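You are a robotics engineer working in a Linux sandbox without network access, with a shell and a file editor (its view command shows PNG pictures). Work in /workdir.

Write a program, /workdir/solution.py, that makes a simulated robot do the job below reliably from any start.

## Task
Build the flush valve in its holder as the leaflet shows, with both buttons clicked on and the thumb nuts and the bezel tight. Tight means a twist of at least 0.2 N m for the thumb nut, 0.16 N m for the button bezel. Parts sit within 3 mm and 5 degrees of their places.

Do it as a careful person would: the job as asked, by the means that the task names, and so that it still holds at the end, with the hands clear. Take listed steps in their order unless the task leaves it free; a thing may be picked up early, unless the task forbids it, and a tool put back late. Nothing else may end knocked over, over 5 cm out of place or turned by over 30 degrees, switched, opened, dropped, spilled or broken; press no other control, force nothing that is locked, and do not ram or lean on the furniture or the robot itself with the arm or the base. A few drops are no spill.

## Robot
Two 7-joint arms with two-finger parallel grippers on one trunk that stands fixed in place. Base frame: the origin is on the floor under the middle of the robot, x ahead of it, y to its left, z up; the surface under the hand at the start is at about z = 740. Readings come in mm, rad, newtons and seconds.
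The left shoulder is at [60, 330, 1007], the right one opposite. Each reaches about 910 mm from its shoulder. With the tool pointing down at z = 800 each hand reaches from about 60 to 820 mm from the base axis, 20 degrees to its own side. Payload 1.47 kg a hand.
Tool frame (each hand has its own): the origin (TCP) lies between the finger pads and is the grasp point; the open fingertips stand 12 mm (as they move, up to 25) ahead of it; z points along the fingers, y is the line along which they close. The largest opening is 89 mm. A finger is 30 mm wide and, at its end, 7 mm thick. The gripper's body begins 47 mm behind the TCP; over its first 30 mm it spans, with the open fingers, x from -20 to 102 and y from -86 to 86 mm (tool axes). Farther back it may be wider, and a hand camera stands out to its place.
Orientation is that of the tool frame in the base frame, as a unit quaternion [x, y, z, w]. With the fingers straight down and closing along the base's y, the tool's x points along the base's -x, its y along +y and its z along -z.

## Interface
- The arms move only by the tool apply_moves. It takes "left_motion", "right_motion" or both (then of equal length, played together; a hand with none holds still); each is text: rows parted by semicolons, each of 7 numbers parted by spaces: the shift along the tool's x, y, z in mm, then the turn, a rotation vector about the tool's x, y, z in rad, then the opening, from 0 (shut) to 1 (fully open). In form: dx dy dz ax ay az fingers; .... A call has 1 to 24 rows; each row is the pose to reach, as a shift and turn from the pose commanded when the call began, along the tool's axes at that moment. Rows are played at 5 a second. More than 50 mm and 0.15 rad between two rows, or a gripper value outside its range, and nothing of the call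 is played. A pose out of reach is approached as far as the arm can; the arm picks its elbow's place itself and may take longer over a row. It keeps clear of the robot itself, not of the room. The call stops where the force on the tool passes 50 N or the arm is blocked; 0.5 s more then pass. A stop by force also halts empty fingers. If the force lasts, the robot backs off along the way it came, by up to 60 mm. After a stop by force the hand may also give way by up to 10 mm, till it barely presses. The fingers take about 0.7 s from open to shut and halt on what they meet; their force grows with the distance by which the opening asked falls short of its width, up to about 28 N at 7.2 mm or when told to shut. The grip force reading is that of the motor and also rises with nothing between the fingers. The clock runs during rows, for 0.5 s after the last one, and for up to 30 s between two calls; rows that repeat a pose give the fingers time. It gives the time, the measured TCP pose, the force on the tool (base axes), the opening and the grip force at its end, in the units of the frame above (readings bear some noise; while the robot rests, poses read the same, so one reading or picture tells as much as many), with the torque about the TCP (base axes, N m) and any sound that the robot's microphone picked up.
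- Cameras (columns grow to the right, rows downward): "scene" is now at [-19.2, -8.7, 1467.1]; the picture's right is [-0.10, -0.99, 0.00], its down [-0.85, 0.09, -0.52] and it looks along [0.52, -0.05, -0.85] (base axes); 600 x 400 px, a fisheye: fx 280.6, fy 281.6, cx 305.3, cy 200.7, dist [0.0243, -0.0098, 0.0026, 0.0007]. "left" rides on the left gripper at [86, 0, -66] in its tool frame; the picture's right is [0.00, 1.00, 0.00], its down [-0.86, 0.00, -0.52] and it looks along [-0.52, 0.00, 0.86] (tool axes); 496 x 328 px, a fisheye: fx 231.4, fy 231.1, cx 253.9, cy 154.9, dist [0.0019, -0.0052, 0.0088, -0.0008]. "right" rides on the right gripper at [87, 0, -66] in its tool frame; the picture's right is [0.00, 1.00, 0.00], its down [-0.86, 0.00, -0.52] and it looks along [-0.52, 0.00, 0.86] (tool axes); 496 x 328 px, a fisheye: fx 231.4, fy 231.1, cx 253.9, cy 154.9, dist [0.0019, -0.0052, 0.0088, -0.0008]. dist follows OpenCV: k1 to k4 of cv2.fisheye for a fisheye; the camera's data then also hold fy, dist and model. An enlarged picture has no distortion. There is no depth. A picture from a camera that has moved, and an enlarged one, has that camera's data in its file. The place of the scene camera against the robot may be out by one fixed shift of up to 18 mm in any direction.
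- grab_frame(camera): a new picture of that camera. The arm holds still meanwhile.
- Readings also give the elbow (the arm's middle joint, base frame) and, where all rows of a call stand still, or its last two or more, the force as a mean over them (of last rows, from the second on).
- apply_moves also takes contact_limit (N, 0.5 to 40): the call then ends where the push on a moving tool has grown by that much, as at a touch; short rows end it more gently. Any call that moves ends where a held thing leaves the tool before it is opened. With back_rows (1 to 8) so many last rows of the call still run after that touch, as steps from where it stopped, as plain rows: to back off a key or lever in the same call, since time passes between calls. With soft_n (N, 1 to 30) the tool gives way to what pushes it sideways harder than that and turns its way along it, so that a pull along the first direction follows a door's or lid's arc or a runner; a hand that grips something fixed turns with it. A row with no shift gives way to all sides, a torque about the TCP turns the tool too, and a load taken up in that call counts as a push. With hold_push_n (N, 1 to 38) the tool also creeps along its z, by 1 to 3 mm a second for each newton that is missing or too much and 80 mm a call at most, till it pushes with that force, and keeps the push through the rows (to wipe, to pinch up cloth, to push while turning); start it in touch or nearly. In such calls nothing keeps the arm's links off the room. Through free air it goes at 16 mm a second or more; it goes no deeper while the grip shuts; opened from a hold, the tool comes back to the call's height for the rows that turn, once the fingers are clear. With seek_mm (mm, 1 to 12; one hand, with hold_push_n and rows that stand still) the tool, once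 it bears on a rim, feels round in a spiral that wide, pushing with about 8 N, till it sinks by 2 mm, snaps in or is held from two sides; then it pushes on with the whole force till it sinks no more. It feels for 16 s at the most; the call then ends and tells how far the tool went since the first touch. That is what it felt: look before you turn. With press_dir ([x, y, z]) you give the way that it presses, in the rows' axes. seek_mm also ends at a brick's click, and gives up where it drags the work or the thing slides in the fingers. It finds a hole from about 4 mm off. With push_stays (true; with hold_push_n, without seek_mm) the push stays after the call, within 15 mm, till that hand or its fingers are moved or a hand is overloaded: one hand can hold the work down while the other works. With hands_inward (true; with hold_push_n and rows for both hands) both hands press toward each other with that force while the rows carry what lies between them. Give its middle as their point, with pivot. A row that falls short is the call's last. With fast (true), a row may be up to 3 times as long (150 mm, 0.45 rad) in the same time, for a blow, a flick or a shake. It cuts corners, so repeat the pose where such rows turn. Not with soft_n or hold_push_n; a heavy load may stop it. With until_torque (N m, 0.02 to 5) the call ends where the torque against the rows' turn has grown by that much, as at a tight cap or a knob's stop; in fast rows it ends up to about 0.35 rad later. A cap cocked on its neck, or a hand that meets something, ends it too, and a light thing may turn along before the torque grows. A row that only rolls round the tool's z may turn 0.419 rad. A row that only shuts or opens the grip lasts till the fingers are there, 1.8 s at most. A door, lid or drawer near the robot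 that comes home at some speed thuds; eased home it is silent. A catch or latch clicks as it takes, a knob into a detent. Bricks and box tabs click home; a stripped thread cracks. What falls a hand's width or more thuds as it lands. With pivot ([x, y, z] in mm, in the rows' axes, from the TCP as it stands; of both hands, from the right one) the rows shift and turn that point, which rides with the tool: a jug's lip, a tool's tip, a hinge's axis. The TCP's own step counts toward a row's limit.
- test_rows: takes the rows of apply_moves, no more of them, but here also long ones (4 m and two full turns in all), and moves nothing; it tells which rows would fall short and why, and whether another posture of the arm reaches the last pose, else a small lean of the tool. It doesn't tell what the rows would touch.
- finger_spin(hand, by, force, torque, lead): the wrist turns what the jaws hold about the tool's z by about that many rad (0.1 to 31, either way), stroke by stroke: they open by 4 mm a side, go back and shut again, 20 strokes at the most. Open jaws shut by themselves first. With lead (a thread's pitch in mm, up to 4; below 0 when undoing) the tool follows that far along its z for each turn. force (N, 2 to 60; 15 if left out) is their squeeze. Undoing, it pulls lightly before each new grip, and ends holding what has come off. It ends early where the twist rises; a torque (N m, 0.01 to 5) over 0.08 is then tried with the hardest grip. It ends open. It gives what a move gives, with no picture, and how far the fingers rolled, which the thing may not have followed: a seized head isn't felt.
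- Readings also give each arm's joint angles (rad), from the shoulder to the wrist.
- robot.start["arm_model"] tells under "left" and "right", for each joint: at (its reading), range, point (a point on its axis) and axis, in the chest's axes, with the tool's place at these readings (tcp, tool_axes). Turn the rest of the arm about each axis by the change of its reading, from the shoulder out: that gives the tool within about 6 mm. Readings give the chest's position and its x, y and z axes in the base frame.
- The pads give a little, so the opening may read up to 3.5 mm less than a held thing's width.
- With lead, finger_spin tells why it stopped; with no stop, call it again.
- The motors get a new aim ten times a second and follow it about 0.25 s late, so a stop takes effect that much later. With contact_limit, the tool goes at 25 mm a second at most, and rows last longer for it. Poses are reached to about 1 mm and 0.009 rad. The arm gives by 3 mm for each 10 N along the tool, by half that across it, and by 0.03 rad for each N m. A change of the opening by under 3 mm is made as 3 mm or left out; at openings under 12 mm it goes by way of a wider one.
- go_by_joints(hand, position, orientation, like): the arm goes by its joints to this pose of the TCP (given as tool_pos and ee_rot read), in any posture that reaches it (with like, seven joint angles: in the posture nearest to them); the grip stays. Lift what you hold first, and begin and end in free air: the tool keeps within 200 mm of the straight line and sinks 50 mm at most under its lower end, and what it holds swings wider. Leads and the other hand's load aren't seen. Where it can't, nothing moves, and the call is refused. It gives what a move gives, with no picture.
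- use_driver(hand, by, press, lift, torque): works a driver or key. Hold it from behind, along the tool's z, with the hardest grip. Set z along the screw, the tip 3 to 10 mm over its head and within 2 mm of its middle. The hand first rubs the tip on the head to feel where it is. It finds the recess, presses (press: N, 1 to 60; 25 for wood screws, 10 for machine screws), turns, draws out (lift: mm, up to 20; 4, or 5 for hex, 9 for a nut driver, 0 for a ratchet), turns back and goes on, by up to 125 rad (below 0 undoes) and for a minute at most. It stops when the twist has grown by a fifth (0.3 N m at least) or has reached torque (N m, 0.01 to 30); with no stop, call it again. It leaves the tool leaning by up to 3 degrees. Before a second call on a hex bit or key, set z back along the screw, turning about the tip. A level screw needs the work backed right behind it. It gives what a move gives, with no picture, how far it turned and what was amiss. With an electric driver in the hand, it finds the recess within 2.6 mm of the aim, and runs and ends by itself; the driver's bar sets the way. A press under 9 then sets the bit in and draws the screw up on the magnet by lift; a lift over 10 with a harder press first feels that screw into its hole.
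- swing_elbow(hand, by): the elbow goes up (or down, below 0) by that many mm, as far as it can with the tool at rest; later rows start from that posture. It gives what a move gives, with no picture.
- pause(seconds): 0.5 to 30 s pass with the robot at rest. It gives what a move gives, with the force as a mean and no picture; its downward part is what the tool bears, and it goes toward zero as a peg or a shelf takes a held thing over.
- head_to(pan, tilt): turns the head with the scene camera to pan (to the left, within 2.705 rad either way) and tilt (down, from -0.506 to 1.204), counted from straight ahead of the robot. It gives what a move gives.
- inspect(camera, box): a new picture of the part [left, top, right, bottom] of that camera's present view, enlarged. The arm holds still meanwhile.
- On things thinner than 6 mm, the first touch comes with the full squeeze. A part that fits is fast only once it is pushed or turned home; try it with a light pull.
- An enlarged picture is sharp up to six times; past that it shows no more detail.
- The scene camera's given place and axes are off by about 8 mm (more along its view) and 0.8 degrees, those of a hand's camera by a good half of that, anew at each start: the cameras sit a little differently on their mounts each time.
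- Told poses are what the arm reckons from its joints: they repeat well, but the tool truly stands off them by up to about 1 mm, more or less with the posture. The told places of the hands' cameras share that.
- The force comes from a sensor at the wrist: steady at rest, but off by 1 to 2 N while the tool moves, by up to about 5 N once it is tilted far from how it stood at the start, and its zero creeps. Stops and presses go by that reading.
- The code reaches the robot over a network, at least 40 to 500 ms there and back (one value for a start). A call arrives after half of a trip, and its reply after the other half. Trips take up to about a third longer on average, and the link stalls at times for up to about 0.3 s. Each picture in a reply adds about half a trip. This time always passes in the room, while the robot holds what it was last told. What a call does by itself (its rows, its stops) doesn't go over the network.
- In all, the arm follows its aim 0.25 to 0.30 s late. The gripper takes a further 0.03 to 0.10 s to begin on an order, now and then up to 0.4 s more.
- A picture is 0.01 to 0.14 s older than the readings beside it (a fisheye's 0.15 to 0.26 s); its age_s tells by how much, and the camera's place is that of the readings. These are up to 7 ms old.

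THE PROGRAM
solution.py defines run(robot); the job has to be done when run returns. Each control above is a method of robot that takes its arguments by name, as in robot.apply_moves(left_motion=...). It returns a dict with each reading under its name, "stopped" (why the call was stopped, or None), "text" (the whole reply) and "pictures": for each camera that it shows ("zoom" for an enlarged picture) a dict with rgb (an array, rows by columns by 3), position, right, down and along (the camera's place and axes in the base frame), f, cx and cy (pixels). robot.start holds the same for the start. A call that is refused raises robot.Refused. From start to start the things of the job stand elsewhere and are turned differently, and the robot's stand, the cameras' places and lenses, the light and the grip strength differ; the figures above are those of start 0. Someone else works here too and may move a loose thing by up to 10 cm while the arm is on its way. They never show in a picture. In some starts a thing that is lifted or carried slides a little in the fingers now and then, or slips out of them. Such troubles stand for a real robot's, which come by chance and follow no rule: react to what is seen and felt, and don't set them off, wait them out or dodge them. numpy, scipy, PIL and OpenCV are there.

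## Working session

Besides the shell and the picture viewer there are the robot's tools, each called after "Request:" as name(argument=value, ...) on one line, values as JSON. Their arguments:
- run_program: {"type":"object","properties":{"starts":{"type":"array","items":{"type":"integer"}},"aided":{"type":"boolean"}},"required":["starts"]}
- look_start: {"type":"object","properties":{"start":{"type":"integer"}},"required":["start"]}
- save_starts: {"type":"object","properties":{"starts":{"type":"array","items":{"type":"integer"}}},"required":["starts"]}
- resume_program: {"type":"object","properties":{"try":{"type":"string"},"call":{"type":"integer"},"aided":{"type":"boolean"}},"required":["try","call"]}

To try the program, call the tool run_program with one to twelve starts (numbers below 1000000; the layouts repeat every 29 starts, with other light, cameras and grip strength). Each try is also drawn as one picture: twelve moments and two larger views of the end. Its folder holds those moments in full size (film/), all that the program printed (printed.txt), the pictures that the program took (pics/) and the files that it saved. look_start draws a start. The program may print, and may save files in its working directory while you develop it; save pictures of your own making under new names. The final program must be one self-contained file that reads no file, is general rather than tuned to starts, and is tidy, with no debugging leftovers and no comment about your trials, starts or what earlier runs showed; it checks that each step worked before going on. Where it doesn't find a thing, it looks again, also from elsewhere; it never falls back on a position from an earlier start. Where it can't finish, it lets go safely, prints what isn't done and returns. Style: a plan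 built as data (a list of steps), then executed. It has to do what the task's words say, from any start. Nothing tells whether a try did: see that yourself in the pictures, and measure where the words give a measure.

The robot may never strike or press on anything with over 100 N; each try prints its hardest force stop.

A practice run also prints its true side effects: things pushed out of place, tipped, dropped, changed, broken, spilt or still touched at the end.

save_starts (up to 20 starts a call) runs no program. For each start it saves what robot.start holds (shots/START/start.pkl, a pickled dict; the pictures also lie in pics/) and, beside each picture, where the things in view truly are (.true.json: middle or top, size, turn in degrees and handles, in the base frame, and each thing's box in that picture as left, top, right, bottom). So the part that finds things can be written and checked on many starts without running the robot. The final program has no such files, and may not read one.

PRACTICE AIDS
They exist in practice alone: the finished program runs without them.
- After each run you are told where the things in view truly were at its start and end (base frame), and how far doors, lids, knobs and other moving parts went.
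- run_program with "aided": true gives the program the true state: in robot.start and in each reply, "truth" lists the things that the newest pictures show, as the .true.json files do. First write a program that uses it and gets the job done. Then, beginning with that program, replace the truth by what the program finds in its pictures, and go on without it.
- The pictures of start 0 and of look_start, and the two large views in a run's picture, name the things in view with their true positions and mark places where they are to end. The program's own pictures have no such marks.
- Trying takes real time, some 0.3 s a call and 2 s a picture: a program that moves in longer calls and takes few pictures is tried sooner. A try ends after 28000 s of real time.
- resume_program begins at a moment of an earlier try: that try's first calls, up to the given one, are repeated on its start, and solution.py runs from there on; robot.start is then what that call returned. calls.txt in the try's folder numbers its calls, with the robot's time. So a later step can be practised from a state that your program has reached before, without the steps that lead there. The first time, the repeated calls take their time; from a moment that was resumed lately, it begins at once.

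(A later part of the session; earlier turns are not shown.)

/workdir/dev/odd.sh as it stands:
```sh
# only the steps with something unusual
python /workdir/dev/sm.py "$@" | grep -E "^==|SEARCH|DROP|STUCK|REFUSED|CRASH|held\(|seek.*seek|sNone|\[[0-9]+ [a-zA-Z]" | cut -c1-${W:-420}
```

```bash
cd /workdir; W=520 bash dev/odd.sh 041 | sed 's/the [a-z ]* has slipped out of the fingers/slip/g; s/PRINT //g'
```

```text
== 041_start1
2@42: L0 thud DROP(64 seal -23,70,189 -> 119,51,8 t180) [64 slip] sNone/.00 SEARCH(74) L15> [99 the fingers did not close on the valve seal as they should] L0> [116 the fingers did not close on the valve seal as they should] L30> [133 the fingers did not close on the valve seal as they should] L15> [150 the fingers did not close on the valve seal as they should] [150 GIVEUP too much went wrong in trying to push the seal ] [150 too much went wrong in trying to push the 
== 041_start11
2@42: L0 DROP(64 seal 1,4,192 -> 106,74,8 t0) [64 slip] sNone/.00 SEARCH(74) [83 no move valve seal] SEARCH(87) [100 no move valve seal] SEARCH(104) [117 no move valve seal] SEARCH(121) [134 no move valve seal] SEARCH(138) [151 no move valve seal] SEARCH(155) [168 no move valve seal] [172 the valve seal is not found where it seemed to be] SEARCH(173) [182 no move valve seal] SEARCH(186) [199 no move valve seal] SEARCH(203) [216
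== 041_start17
5@149: L0 DROP(170 collar 95,58,125 -> 95,52,7 t0) [170 slip] sNone/.00 SEARCH(181) L0 ok s1.3/.96
6@228: L0 thud DROP(251 float -15,40,194 -> 50,286,11 t0) [251 slip] sNone/.00 SEARCH(262) L0 ok s0.9/.89
7@305: R-20> thud DROP(330 collar -153,106,190 -> 237,164,19 t90) [330 slip] SEARCH(331) L50> SEARCH(371) L-20> L0 seek ok s1.6/.84
10@507: L0 thud DROP(533 bridge -84,-32,203 -> -108,27,18 t172) [533 slip] sNone/.00 SEARCH(543) [592 GIVEUP the valve bridge is nowhere to be seen] [592 the valve bridge is nowhere to be seen]
== 041_start18
2@46: L15> thud DROP(68 seal 56,19,191 -> 70,168,8 t0) [68 slip] SEARCH(69) SEARCH(83) SEARCH(101) SEARCH(119) SEARCH(137) SEARCH(155) [173 the valve seal is not found where it seemed to be] SEARCH(174) SEARCH(188) SEARCH(206) SEARCH(224) SEARCH(242) SEARCH(260) [278 the valve seal is not found where it seemed to be] SEARCH(279) SEARCH(293) SEARCH(311) SEARCH(329) SEARCH(347) SEARCH(365) [383 the valve seal is not found where it seemed to be] SEARCH(384) SEARCH(398) SEARCH(4
== 041_start19
2@42: L0 thud DROP(66 seal -55,133,191 -> -66,176,27 t53) [66 slip] sNone/.00 SEARCH(77) [127 GIVEUP the valve seal is nowhere to be seen] [127 the valve seal is nowhere to be seen]
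== 041_start3
2@42: L0 thud DROP(64 seal -58,144,191 -> -133,200,13 t142) [64 slip] sNone/.00 SEARCH(74) [83 no move valve seal] SEARCH(87) [100 no move valve seal] SEARCH(104) [117 no move valve seal] SEARCH(121) [134 no move valve seal] SEARCH(138) [151 no move valve seal] SEARCH(155) [168 no move valve seal] [172 the valve seal is not found where it seemed to be] SEARCH(173) [182 no move valve seal] SEARCH(186) [199 no move valve seal] SE
== 041_start4
1@41: L0> thud, thud [63 slip]
3@100: L0 thud DROP(123 tube -82,268,231 -> -98,310,49 t0) [123 slip] sNone/.00 SEARCH(131) L0 ok s0.1/.92
5@209: L0 [219 the float collar has moved] L0 seek ok s2.5/.92
6@261: R0 thud DROP(286 float -29,55,194 -> -67,92,-729 t0) [286 slip] sNone/.00 SEARCH(297) [341 GIVEUP the small float is nowhere to be seen]
7@342: L0 thud DROP(367 collar 95,189,190 -> 52,168,7 t180) [367 slip] sNone/.00 SEARCH(376) L0 seek ok sNone/.00 [432 the float collar is not on its seat] SEARCH(432) [480 GIVEUP the float collar is nowhere to be seen]
9@516: R0 DROP(537 spacer -77,-216,163 -> -107,-271,50 t0) [537 slip] sNone/.00 SEARCH(545) L0 ok s-0.1/.93
10@588: R0 DROP(612 bridge -114,-11,124 -> -113,-8,15 t0) [612 slip] sNone/.00 SEARCH(622) L0 ok s0.2/.84
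11@665: L0 thud DROP(691 nut 28,99,186 -> 0,125,7 t180) [691 slip] sNone/.00 SEARCH(700) L-20 ok s-0.1/.94
16@809: R0 thud, thud DROP(831 rod -17,-175,236 -> -17,-205,4 t90) [831 slip] sNone/.00 SEARCH(840) R0> R60> held(896 r0.92 d7) R0 seek ok s1.8/.93
19@1045: R0> DROP(1068 button -74,-446,58 -> -48,-441,12 t0) [1068 slip] SEARCH(1069) R0 ok s2.0/.96
21@1131: R0 thud DROP(1157 bezel 75,-122,214 -> 117,-248,16 t0) [1157 slip] sNone/.00 SEARCH(1166) R15 ok s1.3/.84
== 041_start5
2@46: L0 [55 the valve seal has moved] L0 thud DROP(82 seal -8,41,191 -> 12,254,18 t180) [82 slip] sNone/.00 SEARCH(92) [101 no move valve seal] SEARCH(105) [153 GIVEUP the valve seal is nowhere to be seen] [153 the valve seal is nowhere to be seen]
== 041_start8
2@42: L0 thud DROP(64 seal 0,5,145 -> -137,55,8 t0) [64 slip] sNone/.00 SEARCH(74) L0 seek ok s0.0/.96
3@119: L0 thud DROP(142 tube 0,36,232 -> -6,195,20 t97) [142 slip] sNone/.00 SEARCH(150) L-20> R15 ok s0.0/.93
4@227: L0 thud DROP(252 float 0,4,195 -> -31,52,49 t0) [252 slip] sNone/.00 SEARCH(262) [311 GIVEUP the large float is nowhere to be seen]
5@312: L0 seek ok sNone/.00 [358 the float collar is not on its seat] SEARCH(359) L0 seek ok sNone/.00 [449 the float collar is not on its seat] SEARCH(450) SEARCH(499) [547 GIVEUP the float collar is nowhere to be seen]
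6@548: L0 thud DROP(571 float 0,3,194 -> -1705,1446,-717 t90) [571 slip] sNone/.00 SEARCH(580) [624 GIVEUP the small float is nowhere to be seen]
7@625: SEARCH(625) [669 GIVEUP the float collar is nowhere to be seen]
8@670: L0 thud DROP(693 spacer 33,-44,220 -> 76,-197,13 t90) [693 slip] sNone/.00 SEARCH(701) R60> L0 ok s-0.3/.84
9@789: R15 DROP(811 spacer 51,-194,161 -> -7,-235,13 t90) [811 slip] sNone/.00 SEARCH(821) R0> R60> [872 the fingers touched something beside the column spacer] R60> [897 the fingers touched something beside the column spacer] R60> [915 the fingers touched something beside the column spacer] R60> [933 the fingers touched something beside the column spacer] [933 GIVEUP too much went wrong in trying to put a spacer o] [933 too much went wrong in trying to put a spacer
== 041_start9
2@67: L0 thud DROP(90 seal 0,5,191 -> -85,-2,15 t15) [90 slip] sNone/.00 SEARCH(100) [109 no move valve seal] SEARCH(113) [161 GIVEUP the valve seal is nowhere to be seen] [161 the valve seal is nowhere to be seen]
```

```bash
cd /workdir; ls; ls dev dev/src; wc -l dev/src/*; cat dev/src/10_head* dev/src/20_geom* dev/src/30_shapes*
```

```text
dev
pics
runs
shots
solution.py
start0
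dev:
build.py
cal.pkl
data.py
debug.py
e1.py
e10.py
e11.py
e12.py
e13.py
e14.py
e15.py
e16.py
e2.py
e3.py
e4.py
e5.py
e6.py
e7.py
e8.py
e9.py
ed.py
env.py
layouts.py
lib0.py
lib1.py
odd.sh
pic.py
slides.py
sm.py
src
st.py
t_fall.py
t_plan.py
t_survey.py
tile.py
tune.py
vis0.py
x1.py
x2.py
x_drop.py

dev/src:
10_head.py
20_geom.py
30_shapes.py
35_gripper.py
40_vision.py
50_arm.py
60_table.py
70_planner.py
80_job.py
90_plan.py
   31 dev/src/10_head.py
  297 dev/src/20_geom.py
   83 dev/src/30_shapes.py
   40 dev/src/35_gripper.py
  401 dev/src/40_vision.py
  238 dev/src/50_arm.py
  137 dev/src/60_table.py
  218 dev/src/70_planner.py
  330 dev/src/80_job.py
  249 dev/src/90_plan.py
 2024 total
"""Builds the flush valve in its holder, in the order of the leaflet.

Every thing is modelled as a few convex prisms. The same models serve to find things in the
pictures, to measure how a part sits in the fingers, and to choose grips that touch nothing else.
Lengths are mm and angles degrees unless a name says otherwise; poses are 4 x 4 matrices.
"""
from collections import Counter
from copy import copy
from dataclasses import dataclass, field
from functools import cached_property, lru_cache
from itertools import islice, product

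import cv2
import numpy as np
from numpy.linalg import inv, norm
from scipy.spatial.transform import Rotation

TABLE = 740.0


class Trouble(Exception):
    """Something went wrong that another attempt may put right."""


class Slip(Trouble):
    """A part has left the fingers."""


class GiveUp(Exception):
    """The job cannot go on."""


# ---------------------------------------------------------------- geometry

def shift(x=0.0, y=0.0, z=0.0):
    pose = np.eye(4)
    pose[:3, 3] = x, y, z
    return pose


def turn(x=0.0, y=0.0, z=0.0):
    pose = np.eye(4)
    pose[:3, :3] = Rotation.from_rotvec([x, y, z], degrees=True).as_matrix()
    return pose


def twist(vector):
    return shift(*vector[:3]) @ turn(*vector[3:])


def untwist(pose):
    return np.r_[pose[:3, 3], Rotation.from_matrix(pose[:3, :3]).as_rotvec(degrees=True)]


def raised(pose, by):
    return shift(z=by) @ pose


def wrap(angle):
    return (angle + 180) % 360 - 180


def attitude(pose):
    """Yaw and tilt of a pose whose y axis is level."""
    return np.degrees([np.arctan2(-pose[0, 1], pose[1, 1]), np.arctan2(-pose[2, 0], pose[2, 2])])


def carry(pose, points):
    return np.asarray(points, float) @ pose[:3, :3].T + pose[:3, 3]


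def unit(vectors):
    return vectors / np.maximum(norm(vectors, axis=-1, keepdims=True), 1e-9)


def apart(a, b):
    """The level distance between two poses."""
    return norm(a[:2, 3] - b[:2, 3])


def grid(centre, half_x, half_y, step, z=TABLE):
    x, y = np.meshgrid(np.arange(-half_x, half_x + 0.1, step), np.arange(-half_y, half_y + 0.1, step))
    return np.c_[x.ravel() + centre[0], y.ravel() + centre[1], np.full(x.size, z)]


def levels(flat, heights):
    """The same level points at each of the heights."""
    return np.vstack([np.c_[flat, np.full(len(flat), z)] for z in heights])


def arc(radius, x, y, start, end, count):
    angles = np.radians(np.linspace(start, end, count))
    return np.c_[x + radius * np.cos(angles), y + radius * np.sin(angles)]


def disc(radius, x=0.0, y=0.0):
    count = 48 if radius > 8 else 24
    return arc(radius, x, y, 0, 360 - 360 / count, count)


def box(x0, x1, y0, y1):
    x0, x1, y0, y1 = min(x0, x1), max(x0, x1), min(y0, y1), max(y0, y1)
    return np.array([[x0, y0], [x1, y0], [x1, y1], [x0, y1]], float)


def slab(half_x, half_y, corner):
    x, y = half_x - corner, half_y - corner
    quarters = ((x, y, 0), (-x, y, 90), (-x, -y, 180), (x, -y, 270))
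    return np.vstack([arc(corner, cx, cy, start, start + 90, 7) for cx, cy, start in quarters])


def rim(polygon, z, spacing=4.0, most=64):
    """Evenly spaced points on a level polygon, and the direction of its outline at each."""
    sides = np.roll(polygon, -1, 0) - polygon
    lengths = norm(sides, axis=1)
    ends = np.cumsum(lengths)
    count = int(np.clip(ends[-1] / spacing, 12, most))
    along = (np.arange(count) + 0.37) * ends[-1] / count
    side = np.searchsorted(ends, along)
    points = polygon[side] + sides[side] * (1 - (ends[side] - along) / lengths[side])[:, None]
    return np.c_[points, np.full(count, z)], np.c_[unit(sides[side]), np.zeros(count)]


def walls(polygon):
    """Outward normals and offsets of the sides of an anticlockwise convex polygon."""
    normals = unit(np.roll(polygon, -1, 0) - polygon)[:, ::-1] * [1, -1]
    return normals, (normals * polygon).sum(1)


class Prism:
    """A convex polygon drawn out between two heights."""

    def __init__(self, polygon, low, high):
        self.polygon, self.low, self.high = polygon, low, high
        self.normals, self.offsets = walls(polygon)
        self.corners = levels(polygon, (low, high))

    @cached_property
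    def rims(self):
        return [rim(self.polygon, self.low), rim(self.polygon, self.high)]

    def face(self, spacing):
        points = grid(self.polygon.mean(0), *np.ptp(self.polygon, axis=0) / 2, spacing)[:, :2]
        return points[(points @ self.normals.T < self.offsets - 1).all(1)]

    def skin(self, spacing):
        """Points spread over the prism's surface."""
        heights = np.linspace(self.low, self.high, int((self.high - self.low) / spacing) + 2)
        outline = rim(self.polygon, 0, spacing, 200)[0][:, :2]
        if len(self.polygon) == 4:
            outline = np.vstack([outline, self.polygon])
        return np.vstack([levels(outline, heights), levels(self.face(spacing), (self.low, self.high))])

    @cached_property
    def facets(self):
        """Points well inside the prism's sides and ends, and the outward normals there."""
        outline, directions = rim(self.polygon, 0)
        face = self.face(4)
        return (np.vstack([levels(outline[:, :2], np.linspace(self.low + 3, self.high - 3, 5)),
                           levels(face, (self.low, self.high))]),
                np.vstack([np.tile(np.cross(directions, [0, 0, 1]), (5, 1)), levels(0 * face, (-1, 1))]))

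    def edges(self, eye):
        """Both rims, and the upright lines that are sharp or that bound the prism as seen from the eye."""
        facing = self.normals @ eye[:2] > self.offsets
        sharp = (self.normals * np.roll(self.normals, 1, 0)).sum(1) < 0.7
        count = int(np.clip((self.high - self.low) / 4, 1, 16))
        heights = self.low + (np.arange(count) + 0.5) * (self.high - self.low) / count
        upright = np.tile([0.0, 0.0, 1.0], (count, 1))
        return self.rims + [(np.c_[np.tile(corner, (count, 1)), heights], upright)
                            for corner in self.polygon[sharp | (facing != np.roll(facing, 1))]]

    def hides(self, points, eye, grown):
        """Whether the way from each point to the eye passes through the prism."""
        ways = eye - points
        room = np.c_[self.offsets - points[:, :2] @ self.normals.T,
                     self.high - points[:, 2], points[:, 2] - self.low] + grown
        rate = np.c_[ways[:, :2] @ self.normals.T, ways[:, 2], -ways[:, 2]]
        rate[np.abs(rate) < 1e-9] = 1e-9
        crossing = room / rate
        enters = np.where(rate < 0, crossing, 0).max(1)
        leaves = np.where(rate > 0, crossing, 1).min(1)
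        return enters < leaves


@dataclass(frozen=True)
class Hold:
    """How the fingers handle a part; heights count from its underside."""
    width: float
    low: float             # how far down they reach to grip it
    straddle: float = 0.0  # their opening for pushing it down
    floor: float = 0.0     # the top of a flange beneath them
    x: float = 0.0
    y: float = 0.0
    sided: bool = False    # whether it can only be gripped along its axes


@dataclass(eq=False)
class Shape:
    """Prisms, and further outlines that show on them (marks).

    `rests` gives, for each tilt in which the thing can rest, points that then show its colour.
    `period` is the turn after which it looks the same again, or zero if it is round.
    Once it has fallen over, it is held by `fallen_hold`; let go at a tilt of `lean`, it rights itself.
    `telltale` outlines and coloured `patches` show which way round it is.
    """
    name: str
    prisms: list
    marks: list = field(default_factory=list)
    colour: str = ''
    rests: dict = field(default_factory=dict)
    period: float = 0.0
    hold: Hold = None
    fallen_hold: Hold = None
    lean: float = 0.0
    telltale: 'Shape' = None
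    patches: dict = field(default_factory=dict)

    @cached_property
    def corners(self):
        return np.vstack([prism.corners for prism in self.prisms])

    @cached_property
    def skin(self):
        return np.vstack([prism.skin(7) for prism in self.prisms])

    @cached_property
    def height(self):
        return self.corners[:, 2].max()

    def rest_near(self, tilt):
        return min(self.rests, key=lambda rest: abs(wrap(rest - tilt)))

    def resting(self, yaw, tilt):
        """The pose in which it rests on the plane z = 0, its middle over the origin."""
        pose = turn(z=yaw) @ turn(y=tilt) @ shift(z=-self.height / 2)
        return raised(pose, -carry(pose, self.corners)[:, 2].min())


class Body:
    """A shape at a pose."""

    def __init__(self, shape, pose):
        self.shape, self.pose, self.rating = shape, pose, 0.0

    @property
    def origin(self):
        return self.pose[:3, 3]

    @cached_property
    def corners(self):
        return carry(self.pose, self.shape.corners)

    @property
    def middle(self):
        return carry(self.pose, [0, 0, self.shape.height / 2])

    @property
    def upright(self):
        return self.pose[2, 2] > 0.7

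    @property
    def hold(self):
        return self.shape.hold if self.upright else self.shape.fallen_hold or self.shape.hold

    @cached_property
    def bounds(self):
        return self.corners.min(0), self.corners.max(0)

    @cached_property
    def ball(self):
        centre = sum(self.bounds) / 2
        return centre, norm(self.corners - centre, axis=1).max()

    def moved(self, pose):
        return Body(self.shape, pose)

    def edges(self, eye, others=()):
        """The points of the body's edges that the eye sees, and the edges' directions there."""
        own_eye = carry(inv(self.pose), eye)
        lines = self.shape.marks + [line for prism in self.shape.prisms for line in prism.edges(own_eye)]
        points = carry(self.pose, np.vstack([line[0] for line in lines]))
        directions = np.vstack([line[1] for line in lines]) @ self.pose[:3, :3].T
        seen = ~self.hides(points + 1.2 * unit(eye - points), eye, -0.15)
        for other in others:
            seen[seen] = ~other.hides(points[seen], eye, -0.15)
        return points[seen], directions[seen]

    def hides(self, points, eye, grown=0.0):
        hidden = np.zeros(len(points), bool)
        centre, radius = self.ball
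        near = norm(np.cross(unit(points - eye), centre - eye), axis=1) < radius + 1
        if near.any():
            back = inv(self.pose)
            own_points, own_eye = carry(back, points[near]), carry(back, eye)
            hidden[near] = np.any([prism.hides(own_points, own_eye, grown) for prism in self.shape.prisms], 0)
        return hidden

    @cached_property
    def footprints(self):
        """For each prism, the walls of its outline from above, and its top."""
        result = []
        for prism in self.shape.prisms:
            corners = carry(self.pose, prism.corners)
            hull = cv2.convexHull(np.float32(corners[:, :2].round(2)))[:, 0].astype(float)
            result.append((*walls(hull), corners[:, 2].max()))
        return result

    def clearance(self, points, enough=30.0):
        """The least distance from the points to the body or the space beneath it."""
        low, high = self.bounds[0] - enough, self.bounds[1] + enough
        points = points[(points[:, :2] > low[:2]).all(1) & (points < high).all(1)]
        for normals, offsets, top in self.footprints if len(points) else ():
            beside = (points[:, :2] @ normals.T - offsets).max(1)
            enough = min(enough, np.maximum(beside, points[:, 2] - top).min())
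        return enough


def clearance(points, bodies, enough=30.0):
    """The least distance from the points to any of the bodies, up to `enough`."""
    points = points[points[:, 2] < max((body.bounds[1][2] for body in bodies), default=0) + enough]
    if not len(points):
        return enough
    low, high = points.min(0) - enough, points.max(0) + enough
    for body in bodies:
        if (body.bounds[1] > low).all() and (body.bounds[0][:2] < high[:2]).all():
            enough = body.clearance(points, enough)
    return enough


# ---------------------------------------------------------------- the things

def ring_spots(radius, z):
    return rim(disc(radius), z, most=12)[0]


def axis_spots(low, high):
    return np.c_[np.zeros((8, 2)), np.linspace(low, high, 8)]


def ring_rests(outer, bore, height):
    return {0: ring_spots((outer + bore) / 2, height),
            90: levels(arc(outer, 0, 0, 156, 204, 4), np.linspace(3, height - 3, 3))}


def ring(name, colour, outer, bore, height, low):
    return Shape(name, [Prism(disc(outer), 0, height)], [rim(disc(bore), z) for z in (0.7, height - 0.7)], colour,
                 ring_rests(outer, bore, height), 0, Hold(2 * outer, low, 2 * bore + 2), Hold(0, 1, sided=True), 30)


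def button(name, flat, dots):
    """The origin is the socket, x points away from the flat side."""
    half = np.degrees(np.arccos((12 - flat) / 21))
    outline = arc(21, -12, 0, -half, half, 25)
    face = 0.7 * outline + 0.3 * outline.mean(0)
    marks = [rim(outline, 19.5), rim(disc(5.2), 0), *(rim(disc(2.4, 0, y), 24) for y in dots)]
    rests = {0: rim(face, 24, most=12)[0], 90: levels([[-flat, y] for y in (-15, -5, 5, 15)], (5, 10, 15)),
             180: rim(face, 0, most=12)[0], -90: levels(arc(21, -12, 0, -24, 24, 4), (5, 10, 15))}
    telltale = Shape('groove, socket and dots', [Prism(box(-flat - 0.1, -flat, -18, 18), 19.2, 19.8)], marks)
    patches = {'blue': levels(np.vstack([disc(1, 0, y) for y in dots]), [24.1]), 'hole': levels(disc(1.5), [-0.1])}
    return Shape(name, [Prism(outline, 0, 24)], marks, 'chrome', rests, 360,
                 Hold(np.ptp(outline[:, 1]), 12, x=max(-flat + 1, -10), sided=True), telltale=telltale, patches=patches)


VALVE_Y, COLUMN_Y, ROD_Y, SLOT_Y = 5.0, 67.0, 12.0, 24.0
ENDS = (1, -1)

BLOCK = Shape('holder',
              [Prism(slab(56, 105, 6), 0, 27.7)]
              + [Prism(disc(5, x, y), 28.5, 37) for end in ENDS
                 for x, y in ((39.8, 55 * end), (-39.8, 55 * end), (0, 88.8 * end))],
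              [rim(disc(3.5, 44 * side, 93 * end), 28.6) for side in ENDS for end in ENDS])
SEAT = Shape('valve seat', [Prism(disc(27.6, 0, VALVE_Y), 36, 41.3), Prism(disc(5.1, 0, VALVE_Y), 42, 87.7)],
             [rim(disc(22.1, 0, VALVE_Y), 41)])
BASE = Shape('valve base',
             [Prism(slab(34, 83, 14), 28, 35.6), *SEAT.prisms]
             + [Prism(disc(radius, 0, COLUMN_Y * end), low, high) for end in ENDS
                for radius, low, high in ((4.85, 36, 146), (4.0, 146, 160))], SEAT.marks)
HOLDER = Shape('holder', BLOCK.prisms + BASE.prisms, BLOCK.marks + BASE.marks, 'wood',
               {0: rim(slab(49, 99, 12), 28, most=20)[0]}, 180)
RACK = Shape('rod rack', [Prism(slab(16, 45, 4), 0, 18)], [], 'wood', {0: rim(slab(11, 39, 4), 18, most=12)[0]}, 180)

SEAL = Shape('valve seal', [Prism(disc(28.4), 0, 4), Prism(disc(9.7), 4, 16)],
             [rim(disc(5.6), z) for z in (0.7, 15.3)], 'red',
             {0: ring_spots(21, 4), 147.3: ring_spots(18, 0), 180: ring_spots(18, 0)},
             hold=Hold(20, 6, 13, floor=4), fallen_hold=Hold(0, -12, sided=True), lean=58)
TUBE = Shape('overflow tube', [Prism(disc(26), 0.6, 6), Prism(disc(14), 6, 98)], [rim(disc(10.55), 97.3)],
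             'white', {0: np.vstack([ring_spots(20, 6), ring_spots(12, 97)[::2]]), 97.4: axis_spots(10, 90)},
             hold=Hold(28, 78), lean=15)
LARGE_FLOAT = ring('large float', 'blue', 26.7, 14.8, 26, 13)
SMALL_FLOAT = ring('small float', 'green', 22.7, 14.8, 22, 8)
COLLAR = ring('float collar', 'yellow', 18.85, 14.75, 15, 3)
NUT = ring('thumb nut', 'blue', 12.7, 4.45, 15, 3)
SPACER = Shape('column spacer', [Prism(disc(13), 0, 4), Prism(disc(8.8), 4, 96), Prism(disc(13), 96, 100)],
               [rim(disc(6.2), 100)], 'black', {0: axis_spots(4, 96), 90: axis_spots(4, 96)}, hold=Hold(26, 86, 14))
BRIDGE = Shape('valve bridge', [Prism(slab(25, 82, 16), 0, 9), Prism(disc(23.9, 0, VALVE_Y), 9, 31)],
               [rim(disc(radius, 0, y), z) for end in ENDS
                for radius, y, z in ((5.6, COLUMN_Y * end, 8.4), (4.35, VALVE_Y + ROD_Y * end, 30.4))],
               'white', {0: rim(slab(17, 76, 12), 9, most=16)[0]}, 360, Hold(48, 13, floor=9, y=VALVE_Y))
ROD = Shape('push rod', [Prism(disc(4), 1, 37), Prism(disc(3), 0, 38)], [], 'orange',
            {0: axis_spots(19, 37), 90: axis_spots(3, 35)}, hold=Hold(8, 24))
LARGE_BUTTON = button('large flush button', 13.7, (4, -4))
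SMALL_BUTTON = button('small flush button', 7.7, (0,))
BEZEL_MOUTHS = [rim(disc(22.6), 32.4), rim(disc(25.6), 0.1), rim(disc(24.55), 0.9)]
BEZEL = Shape('button bezel', [Prism(disc(28), 0, 12), Prism(disc(28.2), 12, 33)], BEZEL_MOUTHS, 'chrome',
              {**ring_rests(28, 22.6, 33), 180: ring_spots(26.5, 0)}, 0, Hold(56.5, 17, 47), Hold(0, 6, sided=True), 30,
              Shape('mouths', [Prism(disc(1), 16, 17)], BEZEL_MOUTHS))

# Things of one family may be taken for each other. The plainest to recognise come first.
FAMILIES = ((BRIDGE,), (SEAL,), (COLLAR,), (SMALL_FLOAT,), (LARGE_FLOAT, NUT), (RACK,), (ROD,), (TUBE,), (SPACER,),
            (BEZEL, LARGE_BUTTON, SMALL_BUTTON))
```

```bash
cd /workdir; cat dev/src/35_gripper.py dev/src/40_vision.py
```

```text
def tip_of(opening):
    """How far the fingertips stand ahead of the tool's origin."""
    return np.sqrt(55 ** 2 - (opening / 2 - 8.9) ** 2) - 30


def fingertips(tool, opening):
    """The height of the fingertips' lowest corner."""
    return carry(tool, [[x, 0, tip_of(opening)] for x in (-15, 15)])[:, 2].min()


@lru_cache(maxsize=None)
def fingers(opening):
    """Both fingers with their links, in the tool's frame."""
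    tip, pad = tip_of(opening), opening / 2
    elbow_y, elbow_z = 53.4 + 0.35 * opening, tip - 71 - 0.12 * opening
    prisms = []
    for side in ENDS:
        prisms += [Prism(box(-15, 15, side * pad, side * (pad + 7)), tip - 10, tip),
                   Prism(box(-15, 15, side * pad, side * (pad + 14)), tip - 40, tip - 10),
                   Prism(box(-14, 14, side * (pad + 2), side * (pad + 22)), tip - 55, tip - 38)]
        for share in (0.33, 0.67, 1.0):
            y, z = pad + 17 + share * (elbow_y - pad - 17), tip - 38 + share * (elbow_z + 46 - tip)
            prisms.append(Prism(box(-9, 9, side * (y - 20), side * y), z - 22, z))
    return Shape('fingers', prisms)


WRIST = Shape('wrist',
              [Prism(box(-20, 20, -50, 50), -75, -47), Prism(box(-28, 28, -50, 50), -110, -75),
               Prism(box(-37, 37, -52, 52), -185, -110), Prism(disc(48)[::4], -290, -185),
               Prism(box(-55, -28, -15, 15), -123, -87), Prism(box(74, 108, -13, 13), -101, -66),
               Prism(box(55, 80, -6, 6), -115, -84), Prism(box(28, 55, -6, 6), -135, -102)])


@lru_cache(maxsize=None)
def hand_skin(opening):
    """Points on the whole hand, thinned out where they are far from the fingertips."""
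    points = np.vstack([fingers(opening).skin, WRIST.skin])
    cell = np.where(points[:, 2:] < -140, 14, np.where(points[:, 2:] < -25, 6, 1))
    return points[np.unique(np.c_[points // cell, cell], axis=0, return_index=True)[1]]

# ---------------------------------------------------------------- seeing

# Ranges of redness, blueness and lightness (logarithmic), each measured against the table top.
COLOURS = {
    'table': ((-0.08, 0.08), (-0.1, 0.1), (-1.0, 0.6)),
    'red': ((0.7, 2.0), (-0.9, -0.15), (-1.5, 0.5)),
    'orange': ((0.45, 1.5), (-2.5, -0.5), (-1.5, 0.7)),
    'wood': ((0.3, 0.85), (-1.0, -0.25), (-0.8, 0.8)),
    'yellow': ((0.15, 0.6), (-2.5, -0.42), (-0.8, 0.9)),
    'green': ((-0.6, -0.09), (-0.8, -0.08), (-0.8, 0.6)),
    'blue': ((-0.8, 0.05), (0.3, 1.5), (-1.0, 0.7)),
    'white': ((0.08, 0.34), (-0.18, 0.25), (-0.3, 2.0)),
    'black': ((-0.12, 0.4), (-0.2, 0.3), (-3.0, -0.3)),
    'hole': ((-0.5, 0.8), (-0.8, 0.6), (-5.0, -1.3)),
    'chrome': ((0.07, 0.6), (-0.4, 0.9), (-1.3, 2.0)),
}
FAR = 1e5
REACHES = (4, 2.5, 1.5, 1.0, 0.7)
SWELL = 0.15


def camera_pose(picture):
    pose = shift(*picture['position'])
    pose[:3, :3] = Rotation.from_matrix(np.c_[picture['right'], picture['down'], picture['along']]).as_matrix()
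    return pose


def mosaic(pictures):
    """Joins enlarged pictures that one camera took from one pose."""
    focal = max(picture['f'] for picture in pictures)
    spans = np.array([[(np.array(corner) - (picture['cx'], picture['cy'])) / picture['f'] * focal
                       for corner in ((0, 0), picture['rgb'].shape[1::-1])] for picture in pictures])
    first = spans[:, 0].min(0)
    size = tuple(int(n) for n in spans[:, 1].max(0) - first)
    total, weight = np.zeros((*size[::-1], 3), np.float32), np.full(size[::-1], 1e-6, np.float32)
    for picture, span in zip(pictures, spans):
        warp = np.c_[np.eye(2) * focal / picture['f'], span[0] - first]
        inner = np.pad(np.ones(np.array(picture['rgb'].shape[:2]) - 4, np.uint8), 2)
        share = cv2.warpAffine(cv2.distanceTransform(inner, cv2.DIST_L1, 3), warp, size)
        total += cv2.warpAffine(picture['rgb'], warp, size, flags=cv2.INTER_CUBIC) * share[..., None]
        weight += share
    return dict(pictures[0], rgb=np.uint8(total / weight[..., None] + 0.5), f=focal, cx=-first[0], cy=-first[1])


class View:
    """An undistorted picture with its camera's pose; `screens` are bodies known to stand in the way."""

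    def __init__(self, picture, error=np.eye(4), screens=()):
        self.rgb, self.focal = picture['rgb'], picture['f']
        self.centre = np.array([picture['cx'], picture['cy']])
        self.size = np.array(self.rgb.shape[1::-1])
        self.told = camera_pose(picture)
        self.camera = self.told @ error
        self.screens = list(screens)
        self.image = cv2.GaussianBlur(np.float32(self.rgb), (0, 0), 0.8)
        self.flows, self.masks = {}, {}

    @property
    def eye(self):
        return self.camera[:3, 3]

    def project(self, points):
        seen = (points - self.eye) @ self.camera[:3, :3]
        return self.centre + self.focal * seen[..., :2] / np.maximum(seen[..., 2:], 1.0)

    def scale(self, point):
        """Pixels to a millimetre at a point."""
        return self.focal / max((point - self.eye) @ self.camera[:3, 2], 1.0)

    def inside(self, pixels, border=3):
        within = np.abs(pixels - (self.size - 1) / 2) <= (self.size - 1) / 2 - border
        return within[..., 0] & within[..., 1]

    def sample(self, layer, pixels):
        column, row = (np.clip(pixels[..., k] + 0.5, 0, self.size[k] - 1).astype(int) for k in (0, 1))
        return layer[row, column]

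    def across(self, points, directions):
        """The pixels of points on edges, and the unit normals of those edges in the picture."""
        pixels = self.project(points)
        return pixels, unit(self.project(points + 0.05 * directions) - pixels)[..., ::-1] * [1, -1]

    @cached_property
    def tints(self):
        light = np.log(self.image + 4)
        red, green, blue = np.moveaxis(light, -1, 0)
        tints = np.dstack([red - green, blue - (red + green) / 2, light.mean(-1)])
        some = tints[::3, ::3].reshape(-1, 3)
        some = some[(some[:, 0] < -0.04) & (some[:, 1] < 0.05) & (some[:, 2] > 3.3)]
        return tints - (np.median(some, 0) if len(some) > 100 else np.array([-0.14, -0.17, 4.7]))

    def coloured(self, colour):
        if colour not in self.masks:
            self.masks[colour] = cv2.inRange(self.tints, *np.transpose(COLOURS[colour])) > 0
        return self.masks[colour]

    def outreach(self, bodies=()):
        """For each pixel, the level distance up to which the bodies leave the view free."""
        patches = []
        for body in (*self.screens, *bodies):
            for prism in body.shape.prisms:
                corners = carry(body.pose, prism.corners)
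                distance = 0.0 if body in self.screens else norm((corners - self.eye)[:, :2], axis=1).min()
                patches.append((distance, np.int32(np.rint(np.clip(self.project(corners), -1e4, 1e4)))))
        free = np.full(self.size[::-1], FAR, np.float32)
        for distance, pixels in sorted(patches, key=lambda patch: -patch[0]):
            cv2.fillConvexPoly(free, cv2.convexHull(pixels), distance)
        return cv2.erode(free, np.ones((3, 3)))

    def shows(self, points, pixels, free):
        distances = np.hypot(points[..., 0] - self.eye[0], points[..., 1] - self.eye[1])
        return self.inside(pixels) & (self.sample(free, pixels) > distances)

    @cached_property
    def grain(self):
        """The usual colour step between neighbouring pixels where there is no edge."""
        return max(float(np.median(norm(self.image[::4, 1:] - self.image[::4, :-1], axis=-1))), 0.6)

    def flow(self, blur):
        """The direction of nearby edges, as cosine and sine of twice their normal's angle."""
        if blur not in self.flows:
            dx, dy = (cv2.Sobel(self.image, -1, *order) / 8 for order in ((1, 0), (0, 1)))
            xx, yy, xy = (cv2.GaussianBlur((a * b).sum(-1), (0, 0), blur) for a, b in ((dx, dx), (dy, dy), (dx, dy)))
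            self.flows[blur] = np.dstack([xx - yy, 2 * xy]) / (xx + yy + (2.5 * self.grain) ** 2)[..., None]
        return self.flows[blur]

    def match(self, body, others, reach):
        """Looks for the body's edges within `reach` of where they should show.

        Gives the edge points, the way in which each is seen to lie off, by how much, and how clearly.
        """
        points, directions = body.edges(self.eye, [*self.screens, *others])
        pixels, normals = self.across(points, directions)
        keep = self.inside(pixels)
        points, pixels, normals = points[keep], pixels[keep], normals[keep]
        if not len(points):
            return points, points, np.zeros(0), np.zeros(0)
        span = max(reach * self.scale(body.ball[0]), 1.5)
        offsets = np.arange(-np.ceil(span) - 1, np.ceil(span) + 1.1, 0.5)
        line = pixels[:, None] + offsets[:, None] * normals[:, None]
        along = (normals[:, ::-1] * [1, -1])[:, None]
        profile = sum(cv2.remap(self.image, np.float32(line + k * along), None, cv2.INTER_CUBIC,
                                borderMode=cv2.BORDER_REPLICATE) for k in (-1.5, 0, 1.5)) / 3
        steps, offsets = norm(profile[:, 2:] - profile[:, :-2], axis=-1), offsets[1:-1]
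        peaks = np.zeros(steps.shape, bool)
        peaks[:, 1:-1] = (steps[:, 1:-1] >= steps[:, :-2]) & (steps[:, 1:-1] > steps[:, 2:])
        best = np.argmax(peaks * steps * np.exp(-(offsets / span) ** 2), 1).clip(1, len(offsets) - 2)
        each = np.arange(len(best))
        before, at, after = (steps[each, best + k] for k in (-1, 0, 1))
        found = offsets[best] + 0.25 * np.clip((before - after) / np.minimum(before - 2 * at + after, -1e-6), -2, 2)
        clear = peaks[each, best] * np.clip(at / self.grain / 3 - 0.6, 0, 1)
        seen = (points - self.eye) @ self.camera[:3, :3]
        ways = np.c_[normals, -(normals * seen[:, :2]).sum(1) / seen[:, 2]] @ self.camera[:3, :3].T
        return points, ways, found * seen[:, 2] / self.focal, clear

    def support(self, body, others=()):
        """The share of the body's visible edges that the picture bears out."""
        points, _, misses, clear = self.match(body, others, 0.8)
        close = np.abs(misses) < max(0.6, 1.0 / self.scale(body.ball[0]))
        return float((clear * close).sum() / max(len(points), 12))


def levers(points, ways, frame):
    """How far each point moves along its way for a small twist about a frame."""
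    axes = frame[:3, :3]
    return np.c_[ways @ axes, np.radians(np.cross(points - frame[:3, 3], ways) @ axes)]


def trust(misses, clear, reach):
    """Weights that discount stray edges, and allow for neighbouring points erring together."""
    weights = clear / (1 + (3 * misses / reach) ** 2)
    return weights / 0.12 ** 2 * min(1.0, 25 / max(len(misses), 1))


def improve(guess, slack, terms):
    """One Gauss-Newton step; `slack` tells how far each unknown may stray from zero."""
    normal = np.diag(1 / np.maximum(slack, 1e-4) ** 2)
    pull = -normal @ guess
    for jacobian, misses, weights in terms:
        normal = normal + jacobian.T @ (jacobian * weights[:, None])
        pull = pull + jacobian.T @ (misses * weights)
    return guess + np.linalg.solve(normal, pull)


def fit(view, body, slack, others=(), frame=None, reaches=REACHES):
    """Moves a body, by a twist about the frame, until its edges lie on those of the picture.

    A seventh unknown lets blur and shadow swell its outline, which would otherwise pass for nearness.
    """
    frame = shift(*body.origin) if frame is None else frame
    guess, fitted = np.zeros(7), body
    for reach in reaches:
        points, ways, misses, clear = view.match(fitted, others, reach)
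        outward = np.sign(((points - fitted.ball[0]) * ways).sum(1))
        jacobian, stepped = np.c_[levers(points, ways, frame), outward], guess
        for _ in range(3):
            left = misses - jacobian @ (stepped - guess)
            stepped = improve(stepped, np.r_[slack, SWELL], [(jacobian, left, trust(left, clear, reach))])
        guess = stepped
        fitted = body.moved(frame @ twist(guess[:6]) @ inv(frame) @ body.pose)
    return fitted


def calibrate(views, holder, holder_slack, camera_slack):
    """Finds how a camera truly sits on its mount from its views of the holder; corrects the views."""
    slack = np.r_[camera_slack, holder_slack, np.tile([0.3, 0.3, 0.3, 0.05, 0.05, 0.05], len(views))]
    guess, fitted = np.zeros(len(slack)), holder
    for view in views:
        view.camera = view.told
    # Each view is first fitted alone, since the told camera may be off by more than the edges' spacing.
    cameras = []
    for view in views:
        rough = find(view, HOLDER, grid(holder.origin, 45, 45, 3), attitudes=[attitude(holder.pose)], least=0.0)
        if not rough:
            raise Trouble('the holder does not show where it should')
        alone = fit(view, rough[0], (9, 9, 9, 2, 2, 2), reaches=(6, 5, 4, 3, 2, 1.5, 1))
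        cameras.append(holder.pose @ inv(alone.pose) @ view.told)
    matches = []
    for view, camera in zip(views, cameras):
        view.camera = camera
        matches.append(view.match(holder, (), 0.8))
        if view.support(holder) < 0.4:
            raise Trouble('the holder does not look as it should')
    for _ in range(6):
        fitted, terms = holder.pose @ twist(guess[6:12]), []
        for k, (view, camera, (points, ways, misses, clear)) in enumerate(zip(views, cameras, matches)):
            own = slice(12 + 6 * k, 18 + 6 * k)
            view.camera = view.told @ twist(guess[:6]) @ twist(guess[own])
            expected = carry(camera @ inv(view.camera) @ fitted @ inv(holder.pose), points)
            jacobian = np.zeros((len(points), len(guess)))
            jacobian[:, :6] = jacobian[:, own] = -levers(points, ways, camera)
            jacobian[:, 6:12] = levers(points, ways, holder.pose)
            terms.append((jacobian, misses - ((expected - points) * ways).sum(1), trust(misses, clear, 0.8)))
        guess = improve(guess, slack, terms)
    return twist(guess[:6]), holder.moved(holder.pose @ twist(guess[6:12]))


def attitudes_of(shape, fallen=False):
    """The yaws and tilts in which to look for a thing; a round one is taken to stand unless it has fallen."""
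    step = 360 / np.ceil(max(24, 0.5 * np.ptp(shape.corners, axis=0).max()))
    return [(yaw, tilt) for tilt in shape.rests if shape.period or bool(tilt) == fallen
            for yaw in (np.arange(0, shape.period or 360, step) if shape.period or tilt % 180 else [0])]


def find(view, shape, places, others=(), count=1, attitudes=None, least=0.42):
    """Looks for up to `count` things of one shape that rest on the places."""
    free = view.outreach([other for other in others if not nested(shape, other.shape)])
    coloured = view.coloured(shape.colour)
    places = near_colour(view, coloured & (free == FAR), shape, places)
    tried = []
    for yaw, tilt in attitudes_of(shape) if attitudes is None else attitudes:
        tilt = shape.rest_near(tilt)
        resting = shape.resting(yaw, tilt)
        share = colour_share(view, coloured, free, places[:, None] + carry(resting, shape.rests[tilt]))
        enough = share > np.clip(share.max(initial=0) - 0.2, 0.3, 0.6)
        likely, share = places[enough], share[enough]
        cells = np.unique(likely[:, :2] // 60, axis=0, return_inverse=True)[1].ravel()
        for cell in range(cells.max(initial=-1) + 1):
            group = likely[cells == cell]
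            scores = edge_scores(view, Body(shape, shift(*group.mean(0)) @ resting), group - group.mean(0), free)
            scores *= share[cells == cell]
            tried.append((scores.max(), tilt, Body(shape, shift(*group[scores.argmax()]) @ resting)))
    rated, seeds = [], []
    for score, tilt, body in sorted(tried, key=lambda entry: -entry[0]):
        if score > 0.15 and len(seeds) < 2 * count + 6 and not any(alike(body, seed) for seed in seeds):
            seeds.append(body)
            body = fit(view, body, (6, 6, 0, 0, 0, 12 if shape.period or tilt % 180 else 0), others)
            body.rating = rate(view, body, others, free)
            rated.append(body)
    found = []
    for body in sorted(rated, key=lambda body: -merit(view, body, others)):
        if body.rating > least and len(found) < count and not any(overlap(body, other) for other in [*found, *others]):
            found.append(body)
    return found


def rate(view, body, others, free=None):
    """How well the picture bears out a body, by its edges and its colour."""
    spots = carry(body.pose, body.shape.rests[body.shape.rest_near(attitude(body.pose)[1])])
    share = colour_share(view, view.coloured(body.shape.colour), view.outreach() if free is None else free, spots[None])
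    return view.support(body, others) * min(1.0, 0.35 + share[0])


def mirroring(view, body):
    """The share of a chrome thing that mirrors the table where it should, and the room where it should."""
    points, normals = body.shape.prisms[0].facets
    points, normals = carry(body.pose, points), normals @ body.pose[:3, :3].T
    rays = unit(points - view.eye)
    facing = -(rays * normals).sum(1)
    rise = rays[:, 2] + 2 * facing * normals[:, 2]
    right = view.sample(view.coloured('chrome') | view.coloured('hole'), view.project(points)) == (rise > 0)
    return np.average(right, weights=np.maximum(facing, 0) * (np.abs(rise) > 0.25) + 1e-9)


def merit(view, body, others):
    """Its rating, weighted by the signs that tell which way round it is."""
    if not body.shape.telltale:
        return body.rating
    signs = view.support(Body(body.shape.telltale, body.pose), [body, *others])
    for colour, spots in body.shape.patches.items():
        spots = carry(body.pose, spots)
        signs += (view.sample(view.coloured(colour), view.project(spots)) & ~body.hides(spots, view.eye)).mean()
    usual = -45 < attitude(body.pose)[1] < 135
    shine = mirroring(view, body) ** 1.5 if body.shape.patches else 0.75
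    return body.rating * (1 + 0.4 * signs) * shine * (1 if usual else 0.88)


def follow(view, body, tool, others):
    """Finds how a part sits in the fingers, also after it has slid or swung between them."""
    frame = tool @ shift(z=18)
    slack = (2, 0.6, 1.5, 0.7, 2.5, 2.5 if body.shape.period else 0.3)
    best = fit(view, body, slack, others, frame, REACHES[1:])
    best.rating = view.support(best, others)
    if best.rating < 0.85:
        free = view.outreach()
        offsets = grid((0, 0), 12, 15, 1.5)[:, :2] @ tool[:3, [0, 2]].T
        for swing in range(-24, 25, 4):
            swung = body.moved(frame @ turn(y=swing) @ inv(frame) @ body.pose)
            offset = shift(*offsets[edge_scores(view, swung, offsets, free).argmax()])
            rival = fit(view, swung.moved(offset @ swung.pose), slack, others, offset @ frame, REACHES[1:])
            rival.rating = view.support(rival, others)
            if rival.rating > best.rating + 0.06:
                best = rival
    return best


def find_on_guide(view, expected, others, stops, highest):
    """Finds a part that can only stand higher or lower than expected, most likely by one of the `stops`."""
    aside = unit(np.cross(expected.origin - view.eye, [0, 0, 1]))
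    slack = (0.8, 0.8, 2, 0.5, 0.5, 3 if expected.shape.period else 0)
    tried = []
    for height, offset in (*product(set(stops), (0, -2, 2)), *product(np.arange(min(stops) + 4, highest + 3, 4), [0])):
        body = fit(view, expected.moved(shift(*offset * aside[:2], height) @ expected.pose), slack, others,
                   reaches=REACHES[1:])
        body.rating = rate(view, body, others) - 0.06 * (height not in stops) - 0.01 * abs(offset)
        tried.append(body)
    return max(tried, key=lambda body: body.rating)


def in_plain_view(view, body, others):
    return (view.inside(view.project(body.corners)).all()
            and len(body.edges(view.eye, [*view.screens, *others])[0]) > 0.8 * len(body.edges(view.eye)[0]))


def on_bare_top(view, shape, places, others):
    """Those of the places about which the table top shows, unlike about look-alikes on the floor or the leaflet."""
    middles = places + [0, 0, shape.height / 2]
    radii = (norm(np.ptp(shape.corners, axis=0)) / 2 + 3) * view.focal / norm(middles - view.eye, axis=1)
    pixels = view.project(middles)[:, None] + radii[:, None, None] * disc(1)[::2]
    bare, covered = (view.inside(pixels) & view.sample(mask, pixels)
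                     for mask in (view.coloured('table'), view.outreach(others) < FAR))
    return places[(bare.sum(1) > 3) & ((bare | covered).sum(1) > 9)]


def near_colour(view, coloured, shape, places):
    """Those of the places that show in the picture and have enough of the colour about them."""
    middles = places + [0, 0, min(shape.height / 2, 25)]
    pixels = view.project(middles)
    half = 0.7 * np.ptp(shape.corners, axis=0).max() * view.focal / norm(middles - view.eye, axis=1)
    (left, top), (right, bottom) = (np.clip(pixels + side * half[:, None], 0, view.size).astype(int).T
                                    for side in (-1, 1))
    sums = cv2.integral(np.uint8(coloured))
    amount = sums[bottom, right] - sums[top, right] - sums[bottom, left] + sums[top, left]
    return places[view.inside(pixels, -20) & (amount > 0.08 * half ** 2)]


def colour_share(view, coloured, free, spots):
    """For each row of spots, the share that has the right colour; zero where too few of them show."""
    pixels = view.project(spots)
    shown = view.shows(spots, pixels, free)
    count = shown.sum(1)
    return (view.sample(coloured, pixels) & shown).sum(1) / np.maximum(count, 1) * (count >= 0.5 * spots.shape[1])


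def edge_scores(view, body, offsets, free):
    """How well the picture's edges run along the body's own when it is moved by each offset."""
    points, directions = body.edges(view.eye)
    every = len(points) // 60 + 1
    normals = view.across(points[::every], directions[::every])[1]
    points = points[::every] + offsets[:, None]
    pixels = view.project(points)
    flow = view.sample(view.flow(round(float(np.clip(1.2 * view.scale(body.origin), 1, 6)))), pixels)
    agree = flow[..., 0] * (normals[:, 0] ** 2 - normals[:, 1] ** 2) + flow[..., 1] * 2 * normals.prod(-1)
    shown = view.shows(points, pixels, free)
    return (agree * shown).sum(1) / np.maximum(shown.sum(1), 0.7 * shown.shape[1])


def alike(a, b):
    agreement = (a.pose[:3, :3] * b.pose[:3, :3]).sum(0)
    return norm(a.middle - b.middle) < 9 and min(agreement if a.shape.period else agreement[2:]) > 0.9


def nested(a, b):
    return {a, b} == {ROD, RACK}


def overlap(a, b):
    return not nested(a.shape, b.shape) and min(a.clearance(b.ball[0][None]), b.clearance(a.ball[0][None]),
                                                a.clearance(b.corners) + 4, b.clearance(a.corners) + 4) < 0
```

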